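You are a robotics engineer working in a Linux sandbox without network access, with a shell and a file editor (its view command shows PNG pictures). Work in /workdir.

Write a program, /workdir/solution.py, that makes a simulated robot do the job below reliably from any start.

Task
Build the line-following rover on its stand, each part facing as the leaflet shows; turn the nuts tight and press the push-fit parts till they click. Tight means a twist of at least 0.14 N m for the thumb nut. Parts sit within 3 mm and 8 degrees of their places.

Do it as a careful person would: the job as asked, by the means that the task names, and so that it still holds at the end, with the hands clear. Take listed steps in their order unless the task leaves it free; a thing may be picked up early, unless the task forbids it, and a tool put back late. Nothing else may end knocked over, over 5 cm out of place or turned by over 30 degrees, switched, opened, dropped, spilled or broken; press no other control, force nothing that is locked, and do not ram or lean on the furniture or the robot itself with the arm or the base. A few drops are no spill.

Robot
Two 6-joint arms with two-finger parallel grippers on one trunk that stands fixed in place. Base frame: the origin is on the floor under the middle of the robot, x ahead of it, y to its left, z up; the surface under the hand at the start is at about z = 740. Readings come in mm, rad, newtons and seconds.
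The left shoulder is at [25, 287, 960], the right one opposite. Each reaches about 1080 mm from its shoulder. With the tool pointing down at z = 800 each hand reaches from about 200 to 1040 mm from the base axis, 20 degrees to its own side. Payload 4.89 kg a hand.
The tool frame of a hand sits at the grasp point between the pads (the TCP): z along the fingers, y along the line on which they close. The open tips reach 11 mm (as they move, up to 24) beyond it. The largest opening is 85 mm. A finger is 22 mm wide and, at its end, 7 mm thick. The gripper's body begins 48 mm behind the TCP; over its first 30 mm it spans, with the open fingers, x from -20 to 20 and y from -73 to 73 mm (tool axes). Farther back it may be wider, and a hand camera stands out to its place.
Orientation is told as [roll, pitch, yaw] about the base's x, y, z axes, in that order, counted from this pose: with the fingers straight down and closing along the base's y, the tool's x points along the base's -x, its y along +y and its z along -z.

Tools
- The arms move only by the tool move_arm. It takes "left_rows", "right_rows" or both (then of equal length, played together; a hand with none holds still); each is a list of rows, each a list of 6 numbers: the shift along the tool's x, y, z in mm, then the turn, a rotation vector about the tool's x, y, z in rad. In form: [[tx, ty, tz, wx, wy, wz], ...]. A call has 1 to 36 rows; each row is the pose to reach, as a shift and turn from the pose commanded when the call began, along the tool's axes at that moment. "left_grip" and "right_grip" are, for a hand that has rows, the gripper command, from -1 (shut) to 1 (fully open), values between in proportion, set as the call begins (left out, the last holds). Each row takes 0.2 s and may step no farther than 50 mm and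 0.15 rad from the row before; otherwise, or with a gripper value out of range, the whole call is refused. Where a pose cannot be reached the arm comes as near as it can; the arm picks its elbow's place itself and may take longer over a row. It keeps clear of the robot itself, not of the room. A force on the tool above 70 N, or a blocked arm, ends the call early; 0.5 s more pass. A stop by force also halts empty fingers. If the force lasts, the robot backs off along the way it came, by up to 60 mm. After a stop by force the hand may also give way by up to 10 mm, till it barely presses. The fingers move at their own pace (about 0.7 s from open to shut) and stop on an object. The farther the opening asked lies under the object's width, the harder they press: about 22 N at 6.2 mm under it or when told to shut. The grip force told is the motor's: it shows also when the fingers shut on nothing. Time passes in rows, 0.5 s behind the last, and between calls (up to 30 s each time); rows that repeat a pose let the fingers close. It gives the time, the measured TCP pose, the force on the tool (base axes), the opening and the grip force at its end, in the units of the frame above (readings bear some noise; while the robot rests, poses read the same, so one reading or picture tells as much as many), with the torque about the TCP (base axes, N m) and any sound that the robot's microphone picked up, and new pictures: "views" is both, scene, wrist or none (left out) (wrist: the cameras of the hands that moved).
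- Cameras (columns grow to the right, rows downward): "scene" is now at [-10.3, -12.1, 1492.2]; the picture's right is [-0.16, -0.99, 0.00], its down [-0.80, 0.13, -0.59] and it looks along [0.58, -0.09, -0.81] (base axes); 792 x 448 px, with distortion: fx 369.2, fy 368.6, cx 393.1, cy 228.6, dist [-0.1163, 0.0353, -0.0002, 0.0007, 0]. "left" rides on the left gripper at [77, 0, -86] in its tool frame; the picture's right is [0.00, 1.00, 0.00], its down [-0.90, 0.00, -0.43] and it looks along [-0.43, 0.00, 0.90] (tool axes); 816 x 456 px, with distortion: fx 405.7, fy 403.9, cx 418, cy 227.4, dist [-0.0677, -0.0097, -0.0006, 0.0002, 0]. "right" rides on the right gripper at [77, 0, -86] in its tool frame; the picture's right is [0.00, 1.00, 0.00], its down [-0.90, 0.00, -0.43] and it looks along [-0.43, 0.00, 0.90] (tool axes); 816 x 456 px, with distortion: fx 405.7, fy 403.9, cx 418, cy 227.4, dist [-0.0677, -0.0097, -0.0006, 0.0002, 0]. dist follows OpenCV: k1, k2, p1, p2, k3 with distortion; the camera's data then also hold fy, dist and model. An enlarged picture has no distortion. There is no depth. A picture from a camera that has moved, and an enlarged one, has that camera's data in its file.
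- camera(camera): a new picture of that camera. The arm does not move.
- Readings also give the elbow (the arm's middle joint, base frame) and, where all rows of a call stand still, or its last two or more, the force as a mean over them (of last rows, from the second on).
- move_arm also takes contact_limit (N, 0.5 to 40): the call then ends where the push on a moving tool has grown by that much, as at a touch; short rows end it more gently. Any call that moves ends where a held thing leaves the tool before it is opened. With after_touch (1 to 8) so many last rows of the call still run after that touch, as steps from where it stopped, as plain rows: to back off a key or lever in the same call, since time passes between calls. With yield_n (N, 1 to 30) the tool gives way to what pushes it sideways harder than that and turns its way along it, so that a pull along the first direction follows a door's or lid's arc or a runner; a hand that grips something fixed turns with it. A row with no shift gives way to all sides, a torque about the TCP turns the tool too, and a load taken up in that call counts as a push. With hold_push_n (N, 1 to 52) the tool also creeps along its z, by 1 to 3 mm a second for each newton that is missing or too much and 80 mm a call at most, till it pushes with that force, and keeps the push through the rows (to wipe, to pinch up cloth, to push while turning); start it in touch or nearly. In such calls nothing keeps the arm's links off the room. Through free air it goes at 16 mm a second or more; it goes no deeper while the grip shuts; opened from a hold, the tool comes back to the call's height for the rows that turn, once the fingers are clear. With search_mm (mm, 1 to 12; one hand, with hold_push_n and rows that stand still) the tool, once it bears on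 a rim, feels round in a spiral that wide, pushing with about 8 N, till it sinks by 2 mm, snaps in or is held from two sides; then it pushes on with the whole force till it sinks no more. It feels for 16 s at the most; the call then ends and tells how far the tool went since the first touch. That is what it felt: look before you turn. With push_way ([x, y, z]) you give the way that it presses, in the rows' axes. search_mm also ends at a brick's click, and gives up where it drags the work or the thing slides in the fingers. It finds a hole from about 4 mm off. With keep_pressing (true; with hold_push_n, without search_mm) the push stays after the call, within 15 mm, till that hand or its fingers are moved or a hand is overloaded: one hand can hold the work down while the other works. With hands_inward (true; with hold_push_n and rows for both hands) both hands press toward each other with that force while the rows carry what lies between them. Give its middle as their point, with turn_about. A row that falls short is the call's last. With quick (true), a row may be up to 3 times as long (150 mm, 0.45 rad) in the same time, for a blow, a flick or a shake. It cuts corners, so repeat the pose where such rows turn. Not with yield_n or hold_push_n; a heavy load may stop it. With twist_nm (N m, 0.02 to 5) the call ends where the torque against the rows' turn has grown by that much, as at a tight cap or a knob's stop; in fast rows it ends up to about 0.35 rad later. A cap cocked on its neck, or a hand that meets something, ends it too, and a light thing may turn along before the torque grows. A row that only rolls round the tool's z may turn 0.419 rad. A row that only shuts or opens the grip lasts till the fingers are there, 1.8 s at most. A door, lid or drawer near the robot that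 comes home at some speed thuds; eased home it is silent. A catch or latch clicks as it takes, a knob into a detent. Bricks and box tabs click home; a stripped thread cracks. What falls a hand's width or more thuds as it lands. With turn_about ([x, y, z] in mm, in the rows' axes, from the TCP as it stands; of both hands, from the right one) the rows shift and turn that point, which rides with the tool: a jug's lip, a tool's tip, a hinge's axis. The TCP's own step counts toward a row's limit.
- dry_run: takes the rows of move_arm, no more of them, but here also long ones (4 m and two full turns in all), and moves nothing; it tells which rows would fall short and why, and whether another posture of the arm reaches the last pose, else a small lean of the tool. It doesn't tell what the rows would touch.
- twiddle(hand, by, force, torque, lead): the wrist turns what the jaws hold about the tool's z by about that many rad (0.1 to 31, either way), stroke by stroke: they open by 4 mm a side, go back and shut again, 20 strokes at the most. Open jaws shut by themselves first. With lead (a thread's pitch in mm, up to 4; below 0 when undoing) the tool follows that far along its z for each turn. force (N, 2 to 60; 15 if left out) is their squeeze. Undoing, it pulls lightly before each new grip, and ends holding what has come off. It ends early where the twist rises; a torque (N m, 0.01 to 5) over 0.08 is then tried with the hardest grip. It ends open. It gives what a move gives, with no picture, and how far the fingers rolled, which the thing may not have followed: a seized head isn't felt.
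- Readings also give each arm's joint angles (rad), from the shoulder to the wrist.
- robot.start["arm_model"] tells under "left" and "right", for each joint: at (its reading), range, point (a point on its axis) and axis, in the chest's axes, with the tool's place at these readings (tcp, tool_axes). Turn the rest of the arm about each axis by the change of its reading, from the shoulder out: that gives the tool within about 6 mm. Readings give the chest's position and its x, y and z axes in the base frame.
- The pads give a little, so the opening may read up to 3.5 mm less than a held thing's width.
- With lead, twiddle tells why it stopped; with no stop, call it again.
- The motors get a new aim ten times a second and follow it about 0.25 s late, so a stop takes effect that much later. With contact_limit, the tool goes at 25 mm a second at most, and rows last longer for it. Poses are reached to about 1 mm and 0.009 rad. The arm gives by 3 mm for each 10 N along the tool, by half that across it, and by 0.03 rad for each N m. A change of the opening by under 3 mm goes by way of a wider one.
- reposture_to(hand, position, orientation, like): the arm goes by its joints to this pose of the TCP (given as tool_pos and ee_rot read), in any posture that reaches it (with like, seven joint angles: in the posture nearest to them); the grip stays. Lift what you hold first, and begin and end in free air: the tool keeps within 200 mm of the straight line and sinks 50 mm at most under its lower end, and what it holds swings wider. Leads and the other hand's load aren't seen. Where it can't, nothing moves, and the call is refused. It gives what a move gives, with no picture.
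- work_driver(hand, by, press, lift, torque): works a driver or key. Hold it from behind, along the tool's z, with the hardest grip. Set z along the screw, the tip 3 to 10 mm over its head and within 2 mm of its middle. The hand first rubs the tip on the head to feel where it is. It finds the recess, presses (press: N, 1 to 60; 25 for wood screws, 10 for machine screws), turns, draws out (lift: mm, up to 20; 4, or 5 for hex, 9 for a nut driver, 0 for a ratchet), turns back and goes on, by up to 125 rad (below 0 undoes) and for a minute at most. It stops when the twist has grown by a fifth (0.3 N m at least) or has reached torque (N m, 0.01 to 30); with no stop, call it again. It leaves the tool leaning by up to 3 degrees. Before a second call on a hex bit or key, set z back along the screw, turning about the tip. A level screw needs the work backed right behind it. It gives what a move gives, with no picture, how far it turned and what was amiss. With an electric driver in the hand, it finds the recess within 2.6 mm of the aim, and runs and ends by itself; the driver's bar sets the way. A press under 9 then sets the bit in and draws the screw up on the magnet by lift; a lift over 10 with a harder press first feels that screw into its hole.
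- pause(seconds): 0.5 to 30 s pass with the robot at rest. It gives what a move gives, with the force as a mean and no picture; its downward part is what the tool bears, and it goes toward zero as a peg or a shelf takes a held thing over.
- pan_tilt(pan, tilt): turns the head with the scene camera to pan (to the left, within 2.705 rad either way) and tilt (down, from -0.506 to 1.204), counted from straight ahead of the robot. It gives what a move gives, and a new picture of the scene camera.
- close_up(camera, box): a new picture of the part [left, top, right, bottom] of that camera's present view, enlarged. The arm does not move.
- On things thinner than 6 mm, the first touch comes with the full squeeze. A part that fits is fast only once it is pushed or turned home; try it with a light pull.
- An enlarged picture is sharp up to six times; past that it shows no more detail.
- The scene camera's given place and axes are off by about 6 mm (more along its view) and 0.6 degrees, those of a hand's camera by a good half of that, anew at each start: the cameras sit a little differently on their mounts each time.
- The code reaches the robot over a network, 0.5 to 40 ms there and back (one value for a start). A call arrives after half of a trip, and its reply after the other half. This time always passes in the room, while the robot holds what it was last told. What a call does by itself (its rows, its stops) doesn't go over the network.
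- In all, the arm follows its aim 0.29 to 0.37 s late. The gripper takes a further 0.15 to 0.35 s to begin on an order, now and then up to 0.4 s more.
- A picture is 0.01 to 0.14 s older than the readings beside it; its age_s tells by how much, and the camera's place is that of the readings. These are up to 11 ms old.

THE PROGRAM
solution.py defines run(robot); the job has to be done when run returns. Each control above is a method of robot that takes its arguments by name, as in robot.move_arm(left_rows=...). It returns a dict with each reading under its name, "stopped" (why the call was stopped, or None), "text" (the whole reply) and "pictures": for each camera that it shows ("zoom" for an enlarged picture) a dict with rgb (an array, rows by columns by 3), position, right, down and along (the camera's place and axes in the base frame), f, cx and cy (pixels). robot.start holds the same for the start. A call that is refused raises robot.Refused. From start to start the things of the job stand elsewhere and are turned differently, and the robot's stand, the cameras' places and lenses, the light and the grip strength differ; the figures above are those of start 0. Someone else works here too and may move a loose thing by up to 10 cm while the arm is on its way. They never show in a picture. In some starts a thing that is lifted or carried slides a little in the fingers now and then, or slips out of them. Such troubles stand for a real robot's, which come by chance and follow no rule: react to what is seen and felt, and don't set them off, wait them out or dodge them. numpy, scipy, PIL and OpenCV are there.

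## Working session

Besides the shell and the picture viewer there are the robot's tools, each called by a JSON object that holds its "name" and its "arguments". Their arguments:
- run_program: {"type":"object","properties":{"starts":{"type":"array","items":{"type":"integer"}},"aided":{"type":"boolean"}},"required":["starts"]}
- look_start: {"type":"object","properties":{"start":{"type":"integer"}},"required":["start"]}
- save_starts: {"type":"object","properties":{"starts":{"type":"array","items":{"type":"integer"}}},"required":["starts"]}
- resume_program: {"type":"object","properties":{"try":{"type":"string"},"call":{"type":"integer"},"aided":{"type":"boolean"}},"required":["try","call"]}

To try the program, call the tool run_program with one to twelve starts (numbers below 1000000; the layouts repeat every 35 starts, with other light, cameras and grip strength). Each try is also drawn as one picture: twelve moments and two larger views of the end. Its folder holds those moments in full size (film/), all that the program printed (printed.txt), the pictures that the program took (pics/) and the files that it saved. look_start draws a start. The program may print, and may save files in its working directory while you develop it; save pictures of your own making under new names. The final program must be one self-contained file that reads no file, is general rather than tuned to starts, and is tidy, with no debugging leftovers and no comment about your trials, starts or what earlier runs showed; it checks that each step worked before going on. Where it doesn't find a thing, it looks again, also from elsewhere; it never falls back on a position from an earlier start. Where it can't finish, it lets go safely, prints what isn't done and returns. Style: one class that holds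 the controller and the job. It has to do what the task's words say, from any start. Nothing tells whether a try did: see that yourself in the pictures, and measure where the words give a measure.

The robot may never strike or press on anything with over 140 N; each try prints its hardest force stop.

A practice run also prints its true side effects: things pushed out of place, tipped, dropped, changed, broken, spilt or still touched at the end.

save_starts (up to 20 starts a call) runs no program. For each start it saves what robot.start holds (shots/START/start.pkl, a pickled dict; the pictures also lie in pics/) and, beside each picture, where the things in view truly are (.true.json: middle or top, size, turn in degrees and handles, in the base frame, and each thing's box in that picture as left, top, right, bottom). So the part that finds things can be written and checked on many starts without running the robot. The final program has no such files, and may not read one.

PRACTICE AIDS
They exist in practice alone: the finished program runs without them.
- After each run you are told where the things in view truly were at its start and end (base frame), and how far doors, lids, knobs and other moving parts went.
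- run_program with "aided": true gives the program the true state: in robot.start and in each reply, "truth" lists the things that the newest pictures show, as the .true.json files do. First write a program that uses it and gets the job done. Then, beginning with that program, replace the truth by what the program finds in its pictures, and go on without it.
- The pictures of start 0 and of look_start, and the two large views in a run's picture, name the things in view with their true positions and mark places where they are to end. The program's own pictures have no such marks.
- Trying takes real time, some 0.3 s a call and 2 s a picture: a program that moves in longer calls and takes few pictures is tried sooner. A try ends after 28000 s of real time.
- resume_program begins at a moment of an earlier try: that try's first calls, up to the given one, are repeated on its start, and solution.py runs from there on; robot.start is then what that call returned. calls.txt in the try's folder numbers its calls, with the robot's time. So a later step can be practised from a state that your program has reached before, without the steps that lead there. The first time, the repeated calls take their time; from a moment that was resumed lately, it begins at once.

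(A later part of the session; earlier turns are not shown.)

{"name": "run_program", "arguments": {"starts": [0,2,3,7]}}

```text
start 0: the program ran to its end; ended at 2800 s after 1357 calls; force stops 0; side effects: none; picture: runs/021_start0/film.png
truly, at the start (base frame, mm): long spacer middle [440.0, 47.0, 755.0], turned -31.0 degrees; long spacer middle [716.0, 307.0, 755.0], turned 11.0 degrees; long spacer middle [451.0, 333.0, 763.0], turned 57.0 degrees; long spacer middle [437.0, 86.0, 755.0], turned 141.0 degrees; top deck middle [841.0, 284.0, 755.0], turned -81.0 degrees; gear motor middle [400.0, 141.0, 750.0], turned -52.0 degrees; rover wheel middle [590.0, 145.0, 776.0], turned -174.0 degrees; line sensor middle [436.0, 295.0, 758.0], turned -158.0 degrees; gear motor middle [495.0, -305.0, 759.0], turned -179.0 degrees; rover wheel middle [590.0, -165.0, 776.0], turned -175.0 degrees; line sensor middle [397.0, -91.0, 750.0], turned -79.0 degrees; battery cell middle [644.0, 245.0, 757.0], turned 152.0 degrees; battery cell middle [426.0, 0.0, 749.0], turned -65.0 degrees; thumb nut middle [669.0, -150.0, 746.0], turned -95.0 degrees; thumb nut middle [555.0, -357.0, 754.0], turned 36.0 degrees; thumb nut middle [677.0, -315.0, 746.0], turned -126.0 degrees
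truly, at the end (base frame, mm): long spacer middle [513.0, 40.0, 793.0], turned -1.0 degrees; long spacer middle [589.0, 46.0, 790.0], turned -89.0 degrees; long spacer middle [589.0, -52.0, 787.0], turned -62.0 degrees; long spacer middle [513.0, -48.0, 790.0], turned -176.0 degrees; top deck middle [552.0, -5.0, 813.0], turned -89.0 degrees; gear motor middle [633.0, 39.0, 785.0], turned -90.0 degrees; rover wheel middle [645.0, 66.0, 785.0], turned -100.0 degrees; line sensor middle [483.0, -29.0, 788.0], turned 90.0 degrees; gear motor middle [632.0, -47.0, 782.0], turned -90.0 degrees; rover wheel middle [644.0, -73.0, 780.0], turned 120.0 degrees; line sensor middle [483.0, 22.0, 789.0], turned -90.0 degrees; battery cell middle [559.0, -21.0, 786.0], turned -90.0 degrees; battery cell middle [559.0, 13.0, 787.0], turned -90.0 degrees; thumb nut middle [514.0, 39.0, 819.0], turned 64.0 degrees; thumb nut middle [555.0, -357.0, 754.0], turned 36.0 degrees; thumb nut middle [677.0, -315.0, 746.0], turned -126.0 degrees
line 1929, in _dev_do
    try: ok=_real_do(step)
            ~~~~~~~~^^^^^^
  File "solution.py", line 1825, in g
    t=time.process_time(); r=f(self,*a,**k); _CPU[name]=_CPU.get(name,0)+time.process_time()-t
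                             ~^^^^^^^^^^^^^
  File "solution.py", line 1782, in do
    elif self.work_on(part, step):
         ~~~~~~~~~~~~^^^^^^^^^^^^
  File "solution.py", line 1758, in work_on
    return self.seat(plan.hand, step, inverse(self.bases[step.on].pose) @ plan.goal)
           ~~~~~~~~~^^^^^^^^^^^^^^^^^^^^^^^^^^^^^^^^^^^^^^^^^^^^^^^^^^^^^^^^^^^^^^^^
  File "solution.py", line 1625, in seat
    return self.finish(hand, step)
           ~~~~~~~~~~~^^^^^^^^^^^^
  File "solution.py", line 1650, in finish
    return self.secure(part, step, [self.look(hand, part.pose[:3, 3], 1.2 * size_of(part.body) + 20,
           ~~~~~~~~~~~^^^^^^^^^^^^^^^^^^^^^^^^^^^^^^^^^^^^^^^^^^^^^^^^^^^^^^^^^^^^^^^^^^^^^^^^^^^^^^
                                              self.bases.values())])
                                              ^^^^^^^^^^^^^^^^^^^^^^
  File "solution.py", line 1825, in g
    t=time.process_time(); r=f(self,*a,**k); _CPU[name]=_CPU.get(name,0)+time.process_time()-t
                             ~^^^^^^^^^^^^^
  File "solution.py", line 1671, in secure
    self.track(base, views, part)
    ~~~~~~~~~~^^^^^^^^^^^^^^^^^^^
  File "solution.py", line 1826, in g
    if after: after(self,r,pre,*a,**k)
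              ~~~~~^^^^^^^^^^^^^^^^^^^
  File "solution.py", line 1880, in _trk
    def _trk(s,r,p,base,views,part): s._moved=_tw(p,base.pose)
                                              ~~~^^^^^^^^^^^^^
  File "solution.py", line 1820, in _tw
    def _tw(a,b): return (twist_between(a,b)*[1,1,1,57.3,57.3,57.3]).round(2)
                          ~~~~~~~~~~~~~^^^^^
  File "solution.py", line 705, in twist_between
    return np.r_[b[:3, 3] - a[:3, 3], turn_vector(b[:3, :3] @ a[:3, :3].T)]
                                      ~~~~~~~~~~~^^^^^^^^^^^^^^^^^^^^^^^^^
  File "solution.py", line 28, in turn_vector
    return Rotation.from_matrix(matrix).as_rotvec()
           ~~~~~~~~~~~~~~~~~~~~^^^^^^^^
  File "scipy/spatial/transform/_rotation.pyx", line 1143, in scipy.spatial.transform._rotation.Rotation.from_matrix
ValueError: Non-positive determinant (left-handed or null coordinate frame) in rotation matrix 0: [[0. 0. 0.]
 [0. 0. 0.]
 [0. 0. 0.]].
real 2478 s; {'FAILED': 7, 'NOT SEATED': 2, 'HUNT': 2, 'LOST': 2, 'RELAY': 27, 'PROD': 4, 'Traceback': 1}

start 2: the program ran to its end; ended at 3337 s after 1576 calls; force stops 0; side effects: none; picture: runs/021_start2/film.png
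truly, at the start (base frame, mm): long spacer middle [401.0, 312.0, 755.0], turned -101.0 degrees; long spacer middle [427.0, 35.0, 755.0], turned 45.0 degrees; long spacer middle [453.0, 83.0, 755.0], turned -135.0 degrees; long spacer middle [396.0, 251.0, 755.0], turned -36.0 degrees; top deck middle [838.0, 353.0, 755.0], turned 51.0 degrees; gear motor middle [529.0, 215.0, 759.0], turned -169.0 degrees; rover wheel middle [590.0, 245.0, 776.0], turned -175.0 degrees; line sensor middle [559.0, 404.0, 758.0], turned 78.0 degrees; gear motor middle [528.0, -10.0, 752.0], turned -97.0 degrees; rover wheel middle [590.0, -65.0, 776.0], turned -175.0 degrees; line sensor middle [409.0, -165.0, 747.0], turned -115.0 degrees; battery cell middle [427.0, 181.0, 749.0], turned -115.0 degrees; battery cell middle [460.0, 481.0, 754.0], turned -176.0 degrees; thumb nut middle [683.0, -170.0, 746.0], turned 21.0 degrees; thumb nut middle [539.0, -250.0, 754.0], turned -31.0 degrees; thumb nut middle [476.0, -138.0, 754.0], turned 6.0 degrees
truly, at the end (base frame, mm): long spacer middle [607.0, 41.0, 787.0], turned -116.0 degrees; long spacer middle [531.0, 46.0, 787.0], turned 21.0 degrees; long spacer middle [531.0, 133.0, 787.0], turned -39.0 degrees; long spacer middle [607.0, 139.0, 787.0], turned -91.0 degrees; top deck middle [569.0, 90.0, 810.0], turned -90.0 degrees; gear motor middle [651.0, 133.0, 783.0], turned -90.0 degrees; rover wheel middle [663.0, 159.0, 783.0], turned 180.0 degrees; line sensor middle [501.0, 116.0, 782.0], turned 90.0 degrees; gear motor middle [651.0, 47.0, 783.0], turned -90.0 degrees; rover wheel middle [663.0, 20.0, 783.0], turned 179.0 degrees; line sensor middle [501.0, 64.0, 782.0], turned -90.0 degrees; battery cell middle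 [577.0, 107.0, 783.0], turned -90.0 degrees; battery cell middle [577.0, 73.0, 784.0], turned -90.0 degrees; thumb nut middle [683.0, -170.0, 746.0], turned 21.0 degrees; thumb nut middle [539.0, -250.0, 754.0], turned -31.0 degrees; thumb nut middle [521.0, -70.0, 754.0], turned 111.0 degrees
failed 13 thumb nut
failed 14 thumb nut
failed 15 thumb nut
failed 16 thumb nut
failed 18 sonar
failed 19 mast
The rover is built.
real 2864 s; {'FAILED': 6, 'HUNT': 4, 'RELAY': 38, 'PROD': 5}

start 3: the program ran to its end; ended at 3274 s after 1212 calls; force stops 0; side effects: none; picture: runs/021_start3/film.png
truly, at the start (base frame, mm): long spacer middle [840.0, 514.0, 755.0], turned -66.0 degrees; long spacer middle [586.0, 173.0, 755.0], turned -90.0 degrees; long spacer middle [566.0, 506.0, 755.0], turned 109.0 degrees; long spacer middle [577.0, 306.0, 763.0], turned 3.0 degrees; top deck middle [998.0, 359.0, 755.0], turned 43.0 degrees; gear motor middle [560.0, 129.0, 751.0], turned 103.0 degrees; rover wheel middle [740.0, 295.0, 776.0], turned -178.0 degrees; line sensor middle [889.0, 518.0, 750.0], turned -20.0 degrees; gear motor middle [562.0, -95.0, 757.0], turned -69.0 degrees; rover wheel middle [740.0, -15.0, 776.0], turned -175.0 degrees; line sensor middle [843.0, -213.0, 750.0], turned -27.0 degrees; battery cell middle [869.0, 351.0, 749.0], turned 143.0 degrees; battery cell middle [585.0, 448.0, 757.0], turned 15.0 degrees; thumb nut middle [548.0, -177.0, 746.0], turned -9.0 degrees; thumb nut middle [833.0, 16.0, 746.0], turned -108.0 degrees; thumb nut middle [590.0, 13.0, 754.0], turned 83.0 degrees
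truly, at the end (base frame, mm): long spacer middle [758.0, 189.0, 787.0], turned -22.0 degrees; long spacer middle [682.0, 183.0, 787.0], turned 25.0 degrees; long spacer middle [759.0, 91.0, 787.0], turned 21.0 degrees; long spacer middle [682.0, 96.0, 787.0], turned -40.0 degrees; top deck middle [720.0, 139.0, 810.0], turned -90.0 degrees; gear motor middle [802.0, 184.0, 783.0], turned -90.0 degrees; rover wheel middle [814.0, 210.0, 783.0], turned 31.0 degrees; line sensor middle [652.0, 165.0, 782.0], turned -90.0 degrees; gear motor middle [803.0, 98.0, 783.0], turned -90.0 degrees; rover wheel middle [815.0, 71.0, 783.0], turned 3.0 degrees; line sensor middle [653.0, 113.0, 782.0], turned -89.0 degrees; battery cell middle [728.0, 157.0, 784.0], turned 90.0 degrees; battery cell middle [729.0, 123.0, 784.0], turned -89.0 degrees; thumb nut middle [548.0, -177.0, 746.0], turned -9.0 degrees; thumb nut middle [833.0, 16.0, 746.0], turned -108.0 degrees; thumb nut middle [643.0, -200.0, 754.0], turned -175.0 degrees
failed 13 thumb nut
failed 14 thumb nut
failed 15 thumb nut
failed 16 thumb nut
Stopped: row 17 steps farther than a row can; nothing moved
Not done: controller, sonar, mast
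real 3374 s; {'FAILED': 5, 'NOT SEATED': 2, 'HUNT': 3, 'LOST': 2, 'RELAY': 36, 'PROD': 4}

start 7: the program ran to its end; ended at 4958 s after 2776 calls; force stops 0; side effects: none; picture: runs/021_start7/film.png
truly, at the start (base frame, mm): long spacer middle [649.0, 334.0, 763.0], turned 45.0 degrees; long spacer middle [620.0, 116.0, 763.0], turned 102.0 degrees; long spacer middle [620.0, 81.0, 755.0], turned -139.0 degrees; long spacer middle [856.0, 57.0, 755.0], turned -42.0 degrees; top deck middle [884.0, 196.0, 759.0], turned 163.0 degrees; gear motor middle [528.0, 19.0, 751.0], turned -121.0 degrees; rover wheel middle [690.0, 145.0, 776.0], turned -176.0 degrees; line sensor middle [507.0, 173.0, 747.0], turned 78.0 degrees; gear motor middle [816.0, -208.0, 751.0], turned -113.0 degrees; rover wheel middle [690.0, -165.0, 776.0], turned -172.0 degrees; line sensor middle [580.0, -267.0, 758.0], turned -165.0 degrees; battery cell middle [482.0, 374.0, 749.0], turned -39.0 degrees; battery cell middle [832.0, 335.0, 749.0], turned -97.0 degrees; thumb nut middle [488.0, -275.0, 746.0], turned -135.0 degrees; thumb nut middle [649.0, -448.0, 746.0], turned 76.0 degrees; thumb nut middle [827.0, -109.0, 746.0], turned 101.0 degrees
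truly, at the end (base frame, mm): long spacer middle [566.0, 149.0, 763.0], turned 48.0 degrees; long spacer middle [524.0, -4.0, 755.0], turned -66.0 degrees; long spacer middle [641.0, 34.0, 788.0], turned 18.0 degrees; long spacer middle [856.0, 57.0, 755.0], turned -42.0 degrees; top deck middle [854.0, 381.0, 748.0], turned -90.0 degrees; gear motor middle [762.0, 33.0, 787.0], turned -89.0 degrees; rover wheel middle [685.0, -274.0, 758.0], turned 8.0 degrees; line sensor middle [652.0, 212.0, 758.0], turned 90.0 degrees; gear motor middle [761.0, -53.0, 787.0], turned -90.0 degrees; rover wheel middle [690.0, -165.0, 776.0], turned -176.0 degrees; line sensor middle [611.0, -35.0, 783.0], turned -92.0 degrees; battery cell middle [687.0, -26.0, 785.0], turned -89.0 degrees; battery cell middle [688.0, 8.0, 785.0], turned -91.0 degrees; thumb nut middle [488.0, -275.0, 746.0], turned -135.0 degrees; thumb nut middle [649.0, -448.0, 746.0], turned 76.0 degrees; thumb nut middle [827.0, -109.0, 746.0], turned 101.0 degrees
failed 2 wheel
failed 3 wheel
failed 6 line sensor
failed 9 spacer
failed 10 spacer
failed 11 spacer
failed 12 deck
Not done: deck, thumb nut, thumb nut, thumb nut, thumb nut, controller, sonar, mast
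real 4634 s; {'FAILED': 17, 'NOT SEATED': 5, 'HUNT': 2, 'pop': 1, 'RELAY': 41, 'PROD': 8, 'ERROR': 1}
```

```bash
cd /workdir && cut -c1-230 runs/021_start2/trace.txt | head -130
```

```text
[ 267s c72] chassis [585.1  89.8 772.1] z[-0. -0.  1.] x[ 1. -0. -0.] [('left', array([ 0.63, -0.63, -1.78, -0.23, -0.15, -0.2 ])), ('right', array([ 2.04, -1.31, -0.92, -0.22, -0.22, -0.09]))] missing {} weak []
[ 267s c72] == 0 red motor
[ 285s c77]  locate red motor True [528.9 214.7 759. ] z[0.01 0.   1.  ] x[ 0.19 -0.98 -0.  ] moved [1.37 0.01] views [30, 31] share 0.65
[ 289s c77]  plan left w 21.6 open 34.6 cost 1.1 take z [-0.01 -0.   -1.  ] goal [644.7 132.7 812.4] z[ 0.  0. -1.] x[-1.  0. -0.] spare 198
[ 299s c87]  take w 20.8 [-0.48  0.   -0.2  -0.14  0.13 -0.21] view 32
[ 305s c90]  aim held [ 0.76 -0.13 -1.01 -0.19 -0.1   0.51] base [-0.43  0.33  0.46 -0.04 -0.13 -0.05] view 33
[ 309s c94]    adv 5.5 [-0.  -0.2  7. ] 1.8:1 [ 0.4 -0.5  1.8] F [-0.2, 0.1, 0.9] w 20.8
[ 310s c95]    adv 22 [ 0.4 -0.5  1.8] 0.5:-2!snap!touch [ 0.4 -0.6  0.5] F [-1.1, 0.4, -2.3] w 20.8
[ 313s c99]  seated view 34 [ 0.24 -0.16  0.29 -0.5  -0.36  0.36] share 0.66 owed 0 base [ 0.45 -0.15 -0.01 -0.05  0.08 -0.2 ]
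[ 313s c99] == 1 blue motor
[ 326s c105]  locate blue motor True [527.6  -9.6 751.8] z[0.02 0.07 1.  ] x[ 0.99 -0.13 -0.01] moved [0.88 0.02] views [35, 36] share 0.73
[ 329s c105]  plan left w 21.6 open 28.6 cost 0.8 take z [ 0.24 -0.1  -0.97] goal [630.4  46.7 808.1] z[ 0.26 -0.   -0.97] x[-0.97  0.   -0.26] spare 199
[ 341s c113]  take w 20.6 [-0.38  0.    0.08  0.09 -0.13  0.41] view 37
[ 346s c116]  aim held [ 0.53 -0.1  -0.83 -0.18 -0.36 -0.47] base [ 0.11  0.07 -0.06 -0.02 -0.03 -0.06] view 38
[ 350s c122]    adv 5.5 [-0.6  0.6  6.1] 1.0:-0 [-1.9  0.5  1. ] F [1.0, -0.6, 0.0] w 20.6
[ 352s c123]    adv 22 [-1.9  0.5  1. ] 0.1:-0!snap!touch [-1.   0.2  0.1] F [4.5, -0.5, -0.2] w 20.6
[ 355s c127]  seated view 39 [ 0.08  0.18  0.19  0.43 -0.24 -0.24] share 0.71 owed 0 base [-0.82  0.22 -0.23  0.01  0.   -0.19]
[ 355s c127] == 2 wheel
[ 363s c131]  locate wheel True [589.8 245.4 775.4] z[-0.16  0.02  0.99] x[-0.99  0.   -0.16] moved [1.12 3.08] views [40, 41] share 0.69
[ 364s c131]  plan left w 56 open 69 cost 0.0 take z [-0.   -0.02 -1.  ] goal [664.1 162.7 797. ] z[ 0. -0. -1.] x[-0.01 -1.    0.  ] spare 245
[ 364s c131]  PROD wheel ('left', '[664.3 186.4 803.3] z[-0.   -0.3  -0.95] x[-0.01 -0.95  0.3 ]') share 0.69
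[ 373s c140]  take w 54.9 [-0.03  0.   -0.16 -0.01 -0.02  0.25] view 42
[ 378s c143]  aim held [-0.27 -0.11  0.28 -0.    0.22  0.12] base [ 0.66 -0.19  0.21  0.01 -0.07  0.25] view 43
[ 384s c149]    adv 5.5 [-0.8 14.8 -0.1] 4.7:1 [-0.1  4.7 -0.2] F [0.4, 0.8, -0.3] w 54.9
[ 387s c152]    adv 8 [-0.1  4.7 -0.2] 4.1:1 4.0:0 3.0:-0 [-0.1  3.  -0.1] F [0.4, -1.0, -1.5] w 54.9
[ 391s c156]  PROD wheel ('left', '[665.2 185.3 803.5] z[-0.   -0.3  -0.95] x[-0.01 -0.95  0.3 ]') share 0.71
[ 394s c159]    adv 8 [-0.4 13.9 -0.4] 0.6:0!snap!touch [ 0.2  0.6 -0.3] F [-0.5, 0.2, 1.0] w 0.0
[ 402s c166]  seated view 46 [-0.06  0.57  0.07  0.24 -0.    0.67] share 0.7 owed 0 base [ 0.05 -0.19 -0.28 -0.04  0.   -0.57]
[ 402s c166] == 3 wheel
[ 412s c172]  locate wheel True [589.9 -66.2 775.7] z[-0.02  0.01  1.  ] x[ 1.   -0.    0.02] moved [0.44 0.02] views [47, 48] share 0.64
[ 417s c172]  plan NONE
[ 419s c172]  plan right w 56 open 69 cost 0.0 take z [-0.   -0.01 -1.  ] goal [662.3  14.2 797.4] z[ 0. -0. -1.] x[ 0.02  1.   -0.  ] spare 290
[ 419s c172]  IN THE WAY [('mast', array([689., -22., 780.]))]
[ 419s c172]  PROD wheel ('right', '[661.8  -9.5 803.8] z[ 0.01  0.29 -0.96] x[-0.02 -0.96 -0.29]') share 0.64
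[ 419s c172]  IN THE WAY [('mast', array([689., -22., 780.]))]
[ 429s c177]  locate mast True [689.3 -22.6 780. ] z[0. 0. 1.] x[ 1.    0.07 -0.  ] moved [0.28 0.01] views [49, 50] share 0.74
[ 431s c177]  RELAY left w 22 open 35 cost 0.0 take z [-0. -0. -1.] goal [785.1 126.9 828.2] z[ 0.  0. -1.] x[-1.  0. -0.] spare 151
[ 441s c185]  take w 22.0 [ 0.43  0.    0.03 -0.17 -0.26 -0.06] view 51
[ 445s c188]    . {'contact_limit': 3} d [124.  136.5  21.3] F [-0.3, 0.0, 1.3] w 22.0 ['touch']
[ 447s c190]  put down {'wheel': array([589.92, -66.24, 775.74]), 'mast': array([785.1 , 126.91, 780.01])}
[ 457s c196]  locate wheel True [590.  -66.3 775.9] z[-0.14  0.01  0.99] x[0.99 0.   0.14] moved [0.22 0.  ] views [52, 53] share 0.64
[ 459s c196]  plan right w 56 open 69 cost 0.0 take z [ 0.   -0.01 -1.  ] goal [662.3  14.2 797.4] z[ 0. -0. -1.] x[ 0.02  1.   -0.  ] spare 289
[ 459s c196]  PROD wheel ('right', '[661.8  -9.5 803.8] z[ 0.01  0.29 -0.96] x[-0.02 -0.96 -0.29]') share 0.64
[ 465s c201]  take w 54.9 [0.16 0.   0.05 0.11 0.03 0.15] view 54
[ 469s c204]  aim held [-0.08 -0.04  0.19 -0.    0.38 -0.08] base [ 0.22  0.5  -0.11  0.16  0.04  0.02] view 55
[ 476s c210]    adv 5.5 [ -0.  -14.6  -0.4] 5.6:0 [-0.3 -5.6 -0.6] F [0.8, -0.4, 0.6] w 54.9
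[ 477s c211]    adv 8 [-0.3 -5.6 -0.6] 2.2:1 [ 0.4 -2.2 -0.4] F [0.6, -1.0, -0.1] w 54.9
[ 480s c215]  PROD wheel ('right', '[662.6  -9.2 803.5] z[ 0.01  0.3  -0.95] x[-0.02 -0.95 -0.3 ]') share 0.79
[ 488s c219]    adv 8 [  0.1 -15.6   0.2] -2.0:-0!snap!touch [0.2 2.  0.3] F [0.9, 0.3, -0.2] w 0.0
[ 501s c228]  seated view 58 [-0.06 -0.42  0.23  0.01  0.   -0.05] share 0.75 owed 0 base [-0.75  1.41 -0.48 -0.1   0.13  1.17]
[ 501s c228] == 4 cell
[ 510s c233]  locate cell True [426.8 181.  748.6] z[0.02 0.07 1.  ] x[ 0.9  -0.43  0.01] moved [0.73 0.01] views [59, 60] share 0.85
[ 513s c233]  plan left w 18 open 25 cost 0.0 take z [ 0.01 -0.   -1.  ] goal [577.9 107.8 802.7] z[ 0.  0. -1.] x[-1. -0. -0.] spare 118
[ 522s c240]  take w 17.8 [ 0.7   0.   -0.1  -0.12  0.07 -0.08] view 61
[ 527s c243]  aim held [ 0.14 -0.09 -0.67  0.    0.23 -0.13] base [-0.27 -0.48  0.47 -0.07  0.02 -0.07] view 62
[ 531s c245]    adv 5.5 [-0.2 -0.2 16.2] 11.9:-1 [ 0.  -0.4 11.9] F [-0.1, 0.0, -0.6] w 17.8
[ 545s c255]    adv 27 [ 0.  -0.4 11.9] 7.0:-0!touch 7.0:3 6.1:5 5.8:7 5.5:9 4.7:11 1.8:8 0.2:9!snap 0.2:4 0.2:0 [ 0.6 -0.3  0.2] F [-0.1, 0.3, -1.1] w 17.8
[ 550s c259]  seated view 63 [ 0.25 -0.27  0.15 -0.   -0.17  0.1 ] share 0.84 owed 0 base [ 0.76 -0.25 -0.14  0.06 -0.12  0.03]
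[ 550s c259] == 5 cell
[ 563s c264]  locate cell True [460.  481.  754.1] z[-0.24  0.16  0.96] x[ 0.06 -0.98  0.17] moved [0.52 0.01] views [64, 65] share 0.83
[ 565s c264]  plan left w 18 open 31 cost 0.0 take z [ 0.01 -0.17 -0.98] goal [578.3  73.1 803. ] z[ 0. -0. -1.] x[-1.  0. -0.] spare 95
[ 577s c273]  take w 17.6 [0.06 0.   0.43 0.04 0.12 0.22] view 66
[ 586s c277]  aim held [ 0.46 -0.18 -0.71 -0.    0.13  0.01] base [-0.06  0.1   0.06 -0.06  0.11 -0.06] view 67
[ 594s c283]    adv 5.5 [-0.  -0.5 15.8] 11.5:-1 [-0.1 -0.6 11.5] F [0.5, -0.7, -1.2] w 17.6
[ 609s c295]    adv 27 [-0.1 -0.6 11.5] 6.8:-2!touch 6.8:0 6.8:4 6.4:6 5.8:8 5.6:9 5.1:10 2.6:8 1.2:9!snap 1.2:3 1.1:3 1.1:0 [-0.1 -0.1  1.1] F [-0.3, 0.0, -0.3] w 17.6
[ 613s c299]  seated view 68 [ 0.5  -0.    0.28 -0.   -0.93 -0.03] share 0.86 owed 0 base [ 0.06  0.08 -0.05 -0.17 -0.18 -0.15]
[ 613s c299] == 6 line sensor
[ 624s c304]  locate line sensor True [559.1 403.7 758.3] z[0.01 0.02 1.  ] x[-0.98  0.19  0.  ] moved [0.91 0.03] views [69, 70] share 0.59
[ 626s c304]  plan left w 16 open 29 cost 0.0 take z [-0.01 -0.02 -1.  ] goal [502.3 116.7 805.4] z[ 0. -0. -1.] x[-1.  0. -0.] spare 188
[ 635s c311]  take w 14.7 [-0.38  0.    0.03  0.14  0.02 -0.11] view 71
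[ 640s c314]  aim held [ 0.33 -0.08 -0.7   0.02  1.41 -0.15] base [-0.18  0.11  0.42  0.05  0.03  0.1 ] view 72
[ 645s c319]    adv 5.5 [0.2 0.2 8. ] 1.8:-0 [-0.2  0.1  1.8] F [0.1, 0.1, -0.1] w 14.7
[ 646s c320]    adv 22 [-0.2  0.1  1.8] 0.3:-1!snap!touch [-0.3  0.1  0.3] F [1.1, 0.0, -0.5] w 14.7
[ 651s c324]  seated view 73 [ 0.33  0.    0.17 -0.02  0.51 -0.43] share 0.89 owed 0 base [-0.66  0.1   0.1   0.07 -0.03 -0.05]
[ 651s c324] == 7 line sensor
[ 664s c330]  locate line sensor True [ 408.9 -165.3  747.6] z[-0.95 -0.32 -0.  ] x[ 0.32 -0.95 -0.02] moved [0.27 0.04] views [74, 75] share 0.81
[ 664s c330]  plan NONE
[ 664s c330]  plan NONE
[ 668s c330]  RELAY left w 22 open 35 cost 0.5 take z [ 0.24  0.1  -0.96] goal [466.5 -63.2 782.5] z[ 0.   -0.26 -0.97] x[ 0.    0.97 -0.26] spare 94
[ 682s c340]  take w 20.7 [ 0.28  0.    0.35  0.17 -0.07 -0.24] view 76
[ 689s c343]    . {'contact_limit': 3} d [466.9 -62.9 779.8] F [0.3, -0.6, 0.1] w 20.7 ['touch']
[ 691s c345]  put down {'mast': array([785.1 , 126.91, 780.01]), 'line sensor': array([466.96, -69.11, 755.67])}
[ 705s c352]  locate line sensor True [466.9 -69.2 755.5] z[ 0.  1. -0.] x[-1.    0.    0.02] moved [0.18 0.02] views [77, 78] share 0.64
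[ 706s c352]  plan NONE
[ 707s c352]  plan NONE
[ 709s c352]  RELAY right w 22 open 35 cost 1.1 take z [-0.01 -0.71 -0.7 ] goal [ 524.7 -123.6  780.8] z[ 0.71 -0.   -0.71] x[-0.71  0.   -0.71] spare 131
[ 718s c358]  take w 20.9 [ 0.21  0.    0.02  0.21  0.06 -0.27] view 79
[ 725s c361]    . {'contact_limit': 3} d [ 525.2 -123.7  778.3] F [-0.6, 0.0, -0.1] w 20.9 ['touch']
[ 727s c363]  put down {'mast': array([785.1 , 126.91, 780.01]), 'line sensor': array([ 544.91, -123.44,  758.29])}
[ 738s c368]  locate line sensor True [ 545.2 -123.4  758.2] z[-0. -0.  1.] x[0.01 1.   0.  ] moved [0.34 0.01] views [80, 81] share 0.62
[ 740s c368]  plan right w 16 open 29 cost 0.0 take z [ 0.  0. -1.] goal [501.3  64.7 806. ] z[ 0. -0. -1.] x[-1.  0. -0.] spare 256
[ 751s c375]  take w 14.8 [-1.07  0.   -0.38 -0.17 -0.02 -0.19] view 82
[ 756s c378]  aim held [ 0.02 -0.08 -0.78 -0.22  1.1  -0.  ] base [ 0.49 -0.28 -0.1  -0.13 -0.01 -0.12] view 83
[ 761s c383]    adv 5.5 [-0. -0.  8.] 1.6:-0 [-0.7  0.2  1.6] F [0.4, 0.0, -0.3] w 14.8
[ 763s c384]    adv 22 [-0.7  0.2  1.6] 0.2:-1!snap!touch [-0.4  0.3  0.2] F [1.8, 0.3, -0.5] w 14.8
[ 767s c388]  seated view 84 [ 0.34  0.05  0.18  0.24 -0.51 -0.13] share 0.88 owed 0 base [-0.66 -0.28 -0.09  0.07  0.21 -0.05]
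[ 767s c388] == 8 spacer
[ 779s c395]  locate spacer True [452.9  83.3 754.9] z[ 0.02 -0.    1.  ] x[ 0.94 -0.35 -0.02] moved [0.76 0.02] views [85, 86] share 0.42
[ 788s c395]  plan left w 12 open 25 cost 0.0 take z [-0.02  0.   -1.  ] goal [531.6 134.3 812.9] z[-0. -0. -1.] x[-0.01 -1.    0.  ] spare 209
[ 801s c404]  take w 12.2 [ 0.18  0.   -0.    0.03  0.13 -0.11] view 87
[ 806s c407]  aim held [-0.24 -0.03  0.03  0.   -0.29 -0.  ] base [ 0.44  0.22 -0.11 -0.15 -0.05  0.1 ] view 88
[ 815s c415]    adv 5.5 [ 0.  -0.5 47.1] 42.7:-1!touch 42.8:2 41.9:-0 [-0.4 -0.4 41.9] F [0.2, 1.1, -0.7] w 12.2
[ 829s c426]    adv 8 [-0.4 -0.4 41.9] -0.5:0!touch -0.5:0 -0.5:2 -0.6:4 -0.6:5 -0.6:7 -0.6:7 -0.6:10 -0.6:6 -0.5:1 [-0.2 -0.3 -0.5] F [-0.6, -0.3, 0.2] w 12.2
[ 833s c430]  seated view 89 [ 0.32 -0.01 -0.01  2.84  0.16  0.  ] share 0.19 owed 0 base [ 0.12 -0.58 -0.07 -0.24 -0.06  0.34]
[ 833s c430] == 9 spacer
[ 841s c435]  locate spacer True [427.   34.2 754.4] z[-0.    0.01  1.  ] x[ 0.9  -0.43  0.01] moved [1.26 0.02] views [90, 91] share 0.39
[ 849s c435]  plan left w 12 open 25 cost 0.0 take z [ 0.   -0.01 -1.  ] goal [531.9  45.8 813.2] z[ 0.   -0.01 -1.  ] x[-0.    1.   -0.01] spare 176
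[ 860s c444]  take w 11.3 [ 0.38  0.   -0.28  0.04  0.21  0.17] view 92
[ 865s c447]  aim held [ 0.16 -0.04  0.22 -0.17  0.22  0.  ] base [-0.31  0.55 -0.13  0.25  0.05 -0.02] view 93
[ 871s c453]    adv 5.5 [-0.1  0.1 46.1] 42.6:0 [ 0.3  0.  42.6] F [0.2, -0.7, 0.5] w 11.3
[ 890s c466]    adv 8 [ 0.3  0.  42.6] 42.3:-0!touch 42.3:0 41.4:0 -1.1:-0!touch -1.1:0 -1.1:3 -1.1:4 -1.1:5 -1.1:7 -1.1:10 -1.1:3 -1.1:1 [ 0.   0.2 -1.1] F [0.3, 0.1, -0.3] w 11.3
[ 895s c470]  seated view 94 [ 0.46  0.46 -0.21 -0.79 -0.16  0.  ] share 0.4 owed 0 base [-0.05  0.03  0.03  0.24  0.04 -0.38]
[ 895s c470] == 10 spacer
[ 904s c475]  locate spacer True [395.5 250.4 754.3] z[0.01 0.01 1.  ] x[ 0.94 -0.34 -0.  ] moved [0.95 0.01] views [95, 96] share 0.41
[ 915s c475]  plan left w 12 open 25 cost 0.0 take z [-0.01 -0.01 -1.  ] goal [607.8 139.  812.7] z[ 0. -0. -1.] x[-1.    0.01 -0.  ] spare 59
[ 926s c485]  take w 11.9 [ 0.19  0.   -0.2  -0.04  0.23  0.29] view 97
[ 931s c488]  aim held [-0.34 -0.04 -0.09  0.24 -0.22 -0.  ] base [-0.11  0.17  0.38  0.03 -0.12  0.07] view 98
[ 937s c494]    adv 5.5 [-0.3  0.3 46.6] 42.7:2 [-0.1 -0.6 42.7] F [1.2, 0.3, 1.9] w 11.9
[ 945s c499]    adv 8 [-0.1 -0.6 42.7] 42.1:-0!touch 42.4:-0 41.6:0 -1.2:1 [ 0.1 -0.3 -1.2] F [-0.5, -0.4, 1.0] w 11.9
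[ 950s c503]  seated view 99 [ 0.04 -0.34  0.02  0.05 -0.79 -0.  ] share 0.26 owed 0 base [-0.57 -0.46  0.32  0.13  0.05  0.25]
[ 950s c503] == 11 spacer
[ 958s c508]  locate spacer True [400.9 311.8 754.7] z[0.02 0.   1.  ] x[ 0.89 -0.47 -0.01] moved [0.44 0.01] views [100, 101] share 0.45
[ 963s c508]  plan left w 12 open 25 cost 0.0 take z [-0.02 -0.   -1.  ] goal [606.9  40.8 813.4] z[ 0.  0. -1.] x[-1. -0. -0.] spare 44
[ 972s c515]  take w 11.2 [-0.29  0.    0.18  0.01 -0.12 -0.2 ] view 102
[ 978s c518]  aim held [-0.36 -0.05 -0.12 -0.01 -0.58 -0.  ] base [ 0.04 -0.05 -0.31 -0.28 -0.05 -0.12] view 103
[ 984s c524]    adv 5.5 [-0.  -0.3 46.4] 40.7:-0 [ 0.4 -0.1 40.7] F [0.3, 0.1, -0.1] w 11.2
[ 994s c528]    adv 8 [ 0.4 -0.1 40.7] 32.4:-1!touch 31.0:1 31.0:-0 -1.2:-0 [ 0.9  0.1 -1.2] F [-0.6, -0.8, -0.4] w 11.2
[ 998s c532]  seated view 104 [ 0.25  0.43  0.12  0.65 -1.5   0.01] share 0.25 owed 0 base [ 0.32 -0.38  0.35 -0.14  0.01 -0.2 ]
[ 998s c532] == 12 deck
[1009s c537]  locate deck True [837.9 352.9 751.2] z[0.03 0.1  0.99] x[-0.78  0.63 -0.04] moved [0.4  0.01] views [105, 106] share 0.85
```

```bash
cd /workdir && cut -c1-200 runs/021_start2/trace.txt | sed -n '131,150p'; echo ...;  grep -n "== 17" runs/021_start2/trace.txt; awk '/== 17/,0' runs/021_start2/trace.txt | cut -c1-200 | head -24; tail -2 runs/021_start2/trace.txt
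```

```text
[1012s c537]  plan left w 57 open 70 cost 0.0 take z [-0.03 -0.1  -0.99] goal [589.1  89.7 827.3] z[ 0.   -0.01 -1.  ] x[-1.    0.01 -0.  ] spare 156
[1023s c546]  take w 56.7 [-0.58  0.   -0.3   0.03 -0.01 -0.01] view 107
[1030s c550]  aim held [ 0.13 -0.17 -0.19  0.08  0.01 -0.02] base [ 0.07  0.15 -0.24  0.12  0.14  0.1 ] view 108
[1036s c556]    adv 5.5 [-0.5  0.1 17.5] 11.5:-1 [ 0.4  0.3 11.6] F [0.6, -1.1, -1.0] w 56.7
[1061s c566]    adv 8 [ 0.4  0.3 11.6] 0.4:1!touch 0.2:2 0.0:3 -0.1:5 -0.1:5 -0.1:8 -0.1:8 -0.1:10 -0.1:6 0.2:1 [-0.   0.5  0.2] F [0.3, -0.2, 1.3] w 56.7
[1065s c570]  seated view 109 [-0.31  0.76  1.32  0.34 -0.85 -0.05] share 0.79 owed 0 base [-0.62 -0.02  0.73  0.03 -0.21  0.  ]
[1065s c570] == 13 thumb nut
[1078s c576]  locate thumb nut True [ 476.3 -137.9  754.5] z[-0.  0.  1.] x[ 1.   -0.09  0.  ] moved [0.71 0.03] views [110, 111] share 0.66
[1078s c576]  plan NONE
[1078s c576]  plan NONE
[1083s c576]  RELAY right w 21 open 34 cost 0.0 take z [ 0. -0. -1.] goal [ 567.5 -124.5  782.3] z[ 0.  0. -1.] x[-1.  0. -0.] spare 190
[1094s c585]  take w 20.5 [-0.05  0.   -0.24  0.13 -0.02 -0.15] view 112
[1101s c588]    . {'contact_limit': 3} d [ 567.7 -124.8  779.8] F [0.9, -0.1, 0.0] w 20.5 ['touch']
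[1102s c590]  put down {'mast': array([785.1 , 126.91, 780.01]), 'thumb nut': array([ 567.85, -124.8 ,  754.62])}
[1111s c595]  locate thumb nut True [ 567.6 -124.5  754.5] z[ 0.   -0.04  1.  ] x[ 0.98 -0.19 -0.01] moved [0.36 0.04] views [113, 114] share 0.64
[1111s c595]  plan NONE
[1111s c595]  plan NONE
[1115s c595]  RELAY right w 21 open 34 cost 0.0 take z [-0.    0.04 -1.  ] goal [459.5 -64.5 782.6] z[ 0.  0. -1.] x[-1.  0. -0.] spare 272
[1123s c601]  take w 20.9 [-0.45  0.   -0.21  0.02 -0.16  0.28] view 115
[1129s c604]    . {'contact_limit': 3} d [460.9 -66.  779.7] F [0.0, 0.3, 1.0] w 20.9 ['touch']
...
341:[1882s c1081] == 17 controller
[1882s c1081] == 17 controller
[1891s c1086]  locate controller True [ 628.1 -360.4  750. ] z[0.   0.01 1.  ] x[-0.61 -0.79  0.01] moved [0.22 0.01] views [194, 195] share 0.61
[1892s c1086]  plan right w 50 open 63 cost 0.2 take z [-0.   -0.01 -1.  ] goal [588.2  90.3 838.4] z[ 0.   -0.   -0.98] x[-0.98  0.    0.  ] spare 259
[1901s c1093]  take w 48.0 [-0.18  0.   -0.56  0.11  0.19 -0.25] view 196
[1907s c1097]  aim held [-0.13 -0.04 -0.18 -0.15 -0.23  0.19] base [-0.36 -0.05  1.09  0.02 -0.04  0.11] view 197
[1927s c1110]    adv 5.5 [-0.1 -0.8  8.2] 5.7:1!touch 5.7:2 5.7:2 5.6:5 5.6:6 5.6:5 5.7:3 5.7:1 [-0.  -0.3  6. ] F [0.4, 1.0, 0.1] w 48.0
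[1965s c1132]    adv 22 [-0.  -0.3  6. ] 5.7:1!touch 5.6:2 5.5:4 5.5:6 5.4:8 5.4:9 5.3:10 5.2:12 5.2:14 5.1:15 4.3:16 3.5:16 2.4:16 1.4:16 0.8:16 0.8:18 0.5:20 -0.7:19 -2.7:17!snap -2.7:9 -2.6:5 -2.5:
[1987s c1148]  seated view 202 [-1.28 -0.22 -1.42  0.04 -0.29  0.18] share -0.42 owed 0 base [ 0.68 -0.82 -0.12 -0.   -0.    0.33]
[1987s c1148] == 18 sonar
[1999s c1154]  locate sonar True [ 687.8 -234.9  765.2] z[ 0.   -0.02  1.  ] x[ 0.67 -0.74 -0.02] moved [0.35 0.03] views [203, 204] share 0.69
[2000s c1154]  plan NONE
[2000s c1154]  plan NONE
[2002s c1154]  RELAY right w 44 open 57 cost 0.0 take z [-0.    0.02 -1.  ] goal [ 480.  -125.9  794.4] z[ 0.  0. -1.] x[-1.  0. -0.] spare 273
[2010s c1164]  take w 42.7 [-0.03  0.    0.29  0.11  0.03 -0.21] view 205
[2015s c1167]    . {'contact_limit': 3} d [ 480.3 -124.5  792.5] F [0.7, 0.0, -0.5] w 42.7 ['touch']
[2017s c1169]  put down {'mast': array([785.1 , 126.91, 780.01]), 'thumb nut': array([521.09, -70.45, 754.77]), 'sonar': array([ 480.29, -124.5 ,  773.43])}
[2033s c1178]  locate sonar False [ 474.4 -141.4  772.6] z[0. 0. 1.] x[1. 0. 0.] moved [17.92  0.  ] views [206, 207, 208] share 0.0
[2218s c1254]  HUNT sonar [ 474.39 -141.4   772.58] ['[ 485.8 -133.   770.3] z[-0.3  -0.47  0.83] x[0.94 0.   0.34]']
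[2247s c1262]  locate sonar True [ 481.2 -132.2  776.6] z[-0.    0.06  1.  ] x[1. 0. 0.] moved [7.87 0.64] views [244, 245, 246] share 0.72
[2247s c1262]  plan NONE
[2247s c1262]  plan NONE
[2253s c1262]  RELAY right w 44 open 57 cost 0.0 take z [ 0.   -0.06 -1.  ] goal [ 576.  -137.9  794.2] z[ 0.  0. -1.] x[-1.  0. -0.] spare 209
[2265s c1272]  take w 42.9 [ 0.58  0.    0.21  0.34 -0.17  0.18] view 247
[2269s c1275]    . {'contact_limit': 3} d [ 576.3 -137.3  795.9] F [0.2, -0.7, 0.0] w 42.9 ['touch']
[2862s c1574] STEP FAILED
[2864s c1576] cpu {'play': 5, 'travel': 28, 'picture': 7, 'look': 43, 'go_and_look': 73, 'calibrate': 13, 'sweep': 36, 'find_furniture': 4, 'find_parts': 174, 'survey': 102, 'locate': 153, 'plan_seating': 59, 'grasp': 18, 'track': 5, 'aim': 5, 'secure': 9, 'do': 635, 'plan_relay': 130, 'put_down': 9, 'hunt': 245}
```

```bash
cd /workdir && cut -c1-210 runs/021_start7/trace.txt | grep -v "PROD\|plan left\|plan right" | sed -n '1,62p'
```

```text
[ 267s c73] chassis [685.1 -10.  772. ] z[ 0. -0.  1.] x[ 1. -0.  0.] [('left', array([-0.19,  3.69,  4.78, -0.22, -0.16,  0.05])), ('right', array([ 1.17, -1.86, -1.48, -0.  ,  0.34, -0.15]))] missing {} weak 
[ 267s c73] == 0 red motor
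[ 286s c78]  locate red motor True [528.   18.9 750.7] z[ 0.01 -0.    1.  ] x[ 0.86 -0.52 -0.01] moved [1.29 0.01] views [30, 31] share 0.59
[ 299s c87]  take w 20.8 [ 0.08  0.   -0.56 -0.02 -0.07  0.07] view 32
[ 303s c90]  aim held [ 0.45 -0.13 -0.97 -0.28 -0.13 -0.01] base [-0.45 -0.12  0.2   0.06 -0.1   0.01] view 33
[ 309s c96]    adv 5.5 [-0.6 -0.4  7.3] 1.7:-0 [-1.4  0.3  1.7] F [0.8, 0.2, -0.3] w 20.8
[ 314s c101]    adv 22 [-1.4  0.3  1.7] 1.6:2!touch 1.5:2 0.5:5!snap 0.5:3 0.5:1 [-0.6  1.2  0.5] F [0.2, -3.3, 1.2] w 20.8
[ 317s c105]  seated view 34 [ 0.25 -0.06  0.3  -0.51 -0.42  0.08] share 0.66 owed 0 base [-0.58  0.47 -0.08 -0.12  0.02  0.27]
[ 317s c105] == 1 blue motor
[ 329s c112]  locate blue motor True [ 816.  -207.8  750.8] z[-0. -0.  1.] x[ 0.92 -0.39  0.  ] moved [0.96 0.02] views [35, 36] share 0.7
[ 339s c122]  take w 20.8 [ 0.11  0.    1.19 -0.2   0.13 -0.13] view 37
[ 344s c125]  aim held [ 0.2  -0.12 -1.01 -0.21  0.34  0.23] base [ 0.5   0.28  0.18 -0.01 -0.08 -0.16] view 38
[ 349s c131]    adv 5.5 [0.2 0.7 7.1] 1.8:2!touch [-0.2  0.5  1.8] F [0.5, 0.2, 1.7] w 20.8
[ 353s c135]    adv 22 [-0.2  0.5  1.8] 1.7:0!touch 1.6:2 0.5:4!snap 0.6:1 [0.2 0.1 0.6] F [1.9, -1.6, 1.0] w 20.8
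[ 357s c139]  seated view 39 [ 0.2   0.1   0.23  0.38 -0.16 -0.33] share 0.65 owed 0 base [ 0.08 -0.14  0.36  0.03  0.15  0.25]
[ 357s c139] == 2 wheel
[ 368s c146]  locate wheel True [690.2 145.8 775.5] z[0.11 0.01 0.99] x[-0.99 -0.    0.11] moved [0.76 3.1 ] views [40, 41] share 0.59
[ 376s c153]  take w 55.2 [-0.36  0.    0.59  0.12  0.04 -0.16] view 42
[ 380s c156]  aim held [-0.12 -0.19  0.07  0.    0.31  0.06] base [ 0.54 -0.16 -0.01 -0.06  0.    0.12] view 43
[ 392s c168]    adv 5.5 [-0.9 14.2 -0.1] 9.6:0!touch 9.3:2 9.3:2 9.3:3 9.1:5 6.8:3!pop 7.8:0 [-0.6  7.8  1.1] F [0.0, 0.9, 0.1] w 55.2
[ 398s c175]    adv 5.5 [-0.8 14.5  0.2] 6.9:0 [-0.2  6.9 -1.5] F [0.1, 0.3, -0.2] w 55.2
[ 400s c176]    adv 8 [-0.2  6.9 -1.5] 3.3:-0 [0.1 3.3 0.9] F [0.6, -0.1, -1.1] w 55.2
[ 410s c186]    adv 22 [ 2.  -1.8 15. ] -0.4:2!touch -0.2:3 -1.3:3!snap -1.3:0 [ 1.9 -1.1 -1.3] F [-0.1, -0.4, 0.0] w 0.1
[ 434s c209]    adv 22 [-0.9  1.5 15.5] -1.5:1!touch -1.5:2 -1.5:5 -1.6:6 -1.6:8 -1.6:10 -1.8:13 -1.8:14 -2.0:17 -2.2:19 -2.3:21 -2.9:23 -1.9:13 -1.6:7 -1.6:4 -1.6:3 [-0.3  0.1 -1.6] F [-0.2, 0.9, 2.7] w 0.0
[ 443s c216]    adv 8 [ 2.1 12.  -1.1] -6.1:0 [ 0.4 -6.1  0.9] F [0.7, 0.2, -0.2] w 0.1
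[ 469s c241]    adv 22 [ 0.9 -2.8 13.7] -0.2:1!touch -0.2:3 -0.2:4 -0.3:6 -0.3:8 -0.3:10 -0.3:12 -0.4:14 -0.4:17 -0.4:19 -0.4:21 -0.5:22 -0.4:14 -0.3:6 -0.2:3 -0.3:3 [ 0.1 -0.9 -0.3] F [-0.7, -1.6, 3.2] w 0.0
[ 493s c264]    adv 22 [-0.9 -0.8 14.9] -0.5:-0!touch -0.6:2 -0.6:3 -0.6:4 -0.7:6 -0.7:8 -0.7:10 -0.9:14 -1.1:16 -1.2:17 -1.3:17 -1.4:21 -1.6:23 -0.8:12 -0.7:9 -0.7:5 -0.6:3 [ 1.3 -0.2 -0.6] F [0.0, 0.3, 2.3] w
[ 504s c271]    adv 8 [ 2.9 17.   1.4] -5.3:-0 [-0.3 -5.3 -0.5] F [0.2, -0.3, 0.1] w 0.0
[ 512s c278]  NOT SEATED view 48 [ 1.06 -0.33 -1.2   0.64 -0.02 -4.88] share -0.31 owed 1 base [-0.02  0.26  0.04  0.04 -0.09 -0.01]
[ 520s c283]  locate wheel True [763.3  74.7 751.8] z[ 0.14 -0.98  0.12] x[ 0.99  0.14 -0.01] moved [34.43  1.68] views [49, 50] share 0.82
[ 541s c283]  plan NONE
[ 559s c283]  plan NONE
[ 609s c283]  RELAY right w 56 open 69 cost 0.4 take z [ 0.01 -0.12 -0.99] goal [ 687.4 -272.8  773.4] z[ 0. -0. -1.] x[ 0.  1. -0.] spare 50
[ 633s c296]  take w 54.8 [-0.73  0.    0.54  0.14 -0.33  0.01] view 51
[ 644s c300]    . {'contact_limit': 3} d [ -78.6 -355.9  -31.9] F [0.3, 1.5, 0.1] w 54.8 ['touch']
[ 646s c302]  put down {'wheel': array([ 687.57, -271.79,  756.83])}
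[ 655s c307]  locate wheel True [ 687.8 -272.   756.8] z[ 0.12 -0.99 -0.  ] x[0.99 0.12 0.  ] moved [0.34 0.  ] views [52, 53] share 0.78
[ 679s c307]  plan NONE
[ 695s c307]  plan NONE
[ 745s c307]  RELAY right w 56 open 69 cost 0.4 take z [ 0.  0. -1.] goal [ 807.4 -212.8  765.6] z[ 0. -0. -1.] x[ 0.  1. -0.] spare 284
[ 763s c316]  take w 55.9 [-0.24  0.   -0.19  0.   -0.08 -0.04] view 54
[ 770s c319]    . {'contact_limit': 3} d [ 807.3 -213.1  762.6] F [0.1, -0.3, 0.6] w 55.9 ['touch']
[ 771s c321]  put down {'wheel': array([ 807.25, -213.31,  749.27])}
[ 779s c326]  locate wheel True [ 807.6 -213.3  749.1] z[ 0.12 -0.99  0.  ] x[0.99 0.12 0.  ] moved [0.39 0.01] views [55, 56] share 0.83
[ 798s c326]  plan NONE
[ 811s c326]  plan NONE
[ 845s c326]  RELAY right w 56 open 69 cost 0.4 take z [ 0. -0. -1.] goal [ 687.4 -272.8  773.4] z[ 0. -0. -1.] x[ 0.  1. -0.] spare 152
[ 861s c332]  take w 55.3 [ 0.09  0.    0.29  0.27  0.06 -0.12] view 57
[ 868s c335]    . {'contact_limit': 3} d [ 685.6 -273.4  771.2] F [-0.5, -0.2, 0.6] w 55.3 ['touch']
[ 869s c337]  put down {'wheel': array([ 685.67, -273.35,  757.39])}
[ 878s c342]  locate wheel True [ 685.8 -273.4  756.8] z[ 0.2  -0.98  0.  ] x[0.98 0.2  0.  ] moved [0.63 0.  ] views [58, 59] share 0.77
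[ 905s c342]  plan NONE
[ 924s c342]  plan NONE
[ 973s c342]  RELAY right w 56 open 69 cost 0.4 take z [ 0. -0. -1.] goal [ 807.4 -212.8  765.6] z[ 0. -0. -1.] x[ 0.  1. -0.] spare 287
[ 989s c349]  take w 55.5 [ 0.04  0.   -0.26 -0.02 -0.   -0.09] view 60
[ 995s c352]    . {'contact_limit': 3} d [ 806.1 -213.3  762.2] F [-0.2, -0.2, 1.3] w 55.5 ['touch']
[ 996s c354]  put down {'wheel': array([ 806.05, -213.24,  748.94])}
[1004s c359]  locate wheel True [ 806.2 -213.2  748.8] z[ 0.18 -0.98  0.  ] x[0.98 0.18 0.  ] moved [0.17 0.01] views [61, 62] share 0.82
[1027s c359]  plan NONE
[1041s c359]  plan NONE
[1082s c359]  RELAY right w 56 open 69 cost 0.4 take z [ 0. -0. -1.] goal [ 687.4 -272.8  773.4] z[ 0. -0. -1.] x[ 0.  1. -0.] spare 154
[1097s c365]  take w 55.9 [ 0.38  0.   -0.02  0.08 -0.01 -0.11] view 63
```

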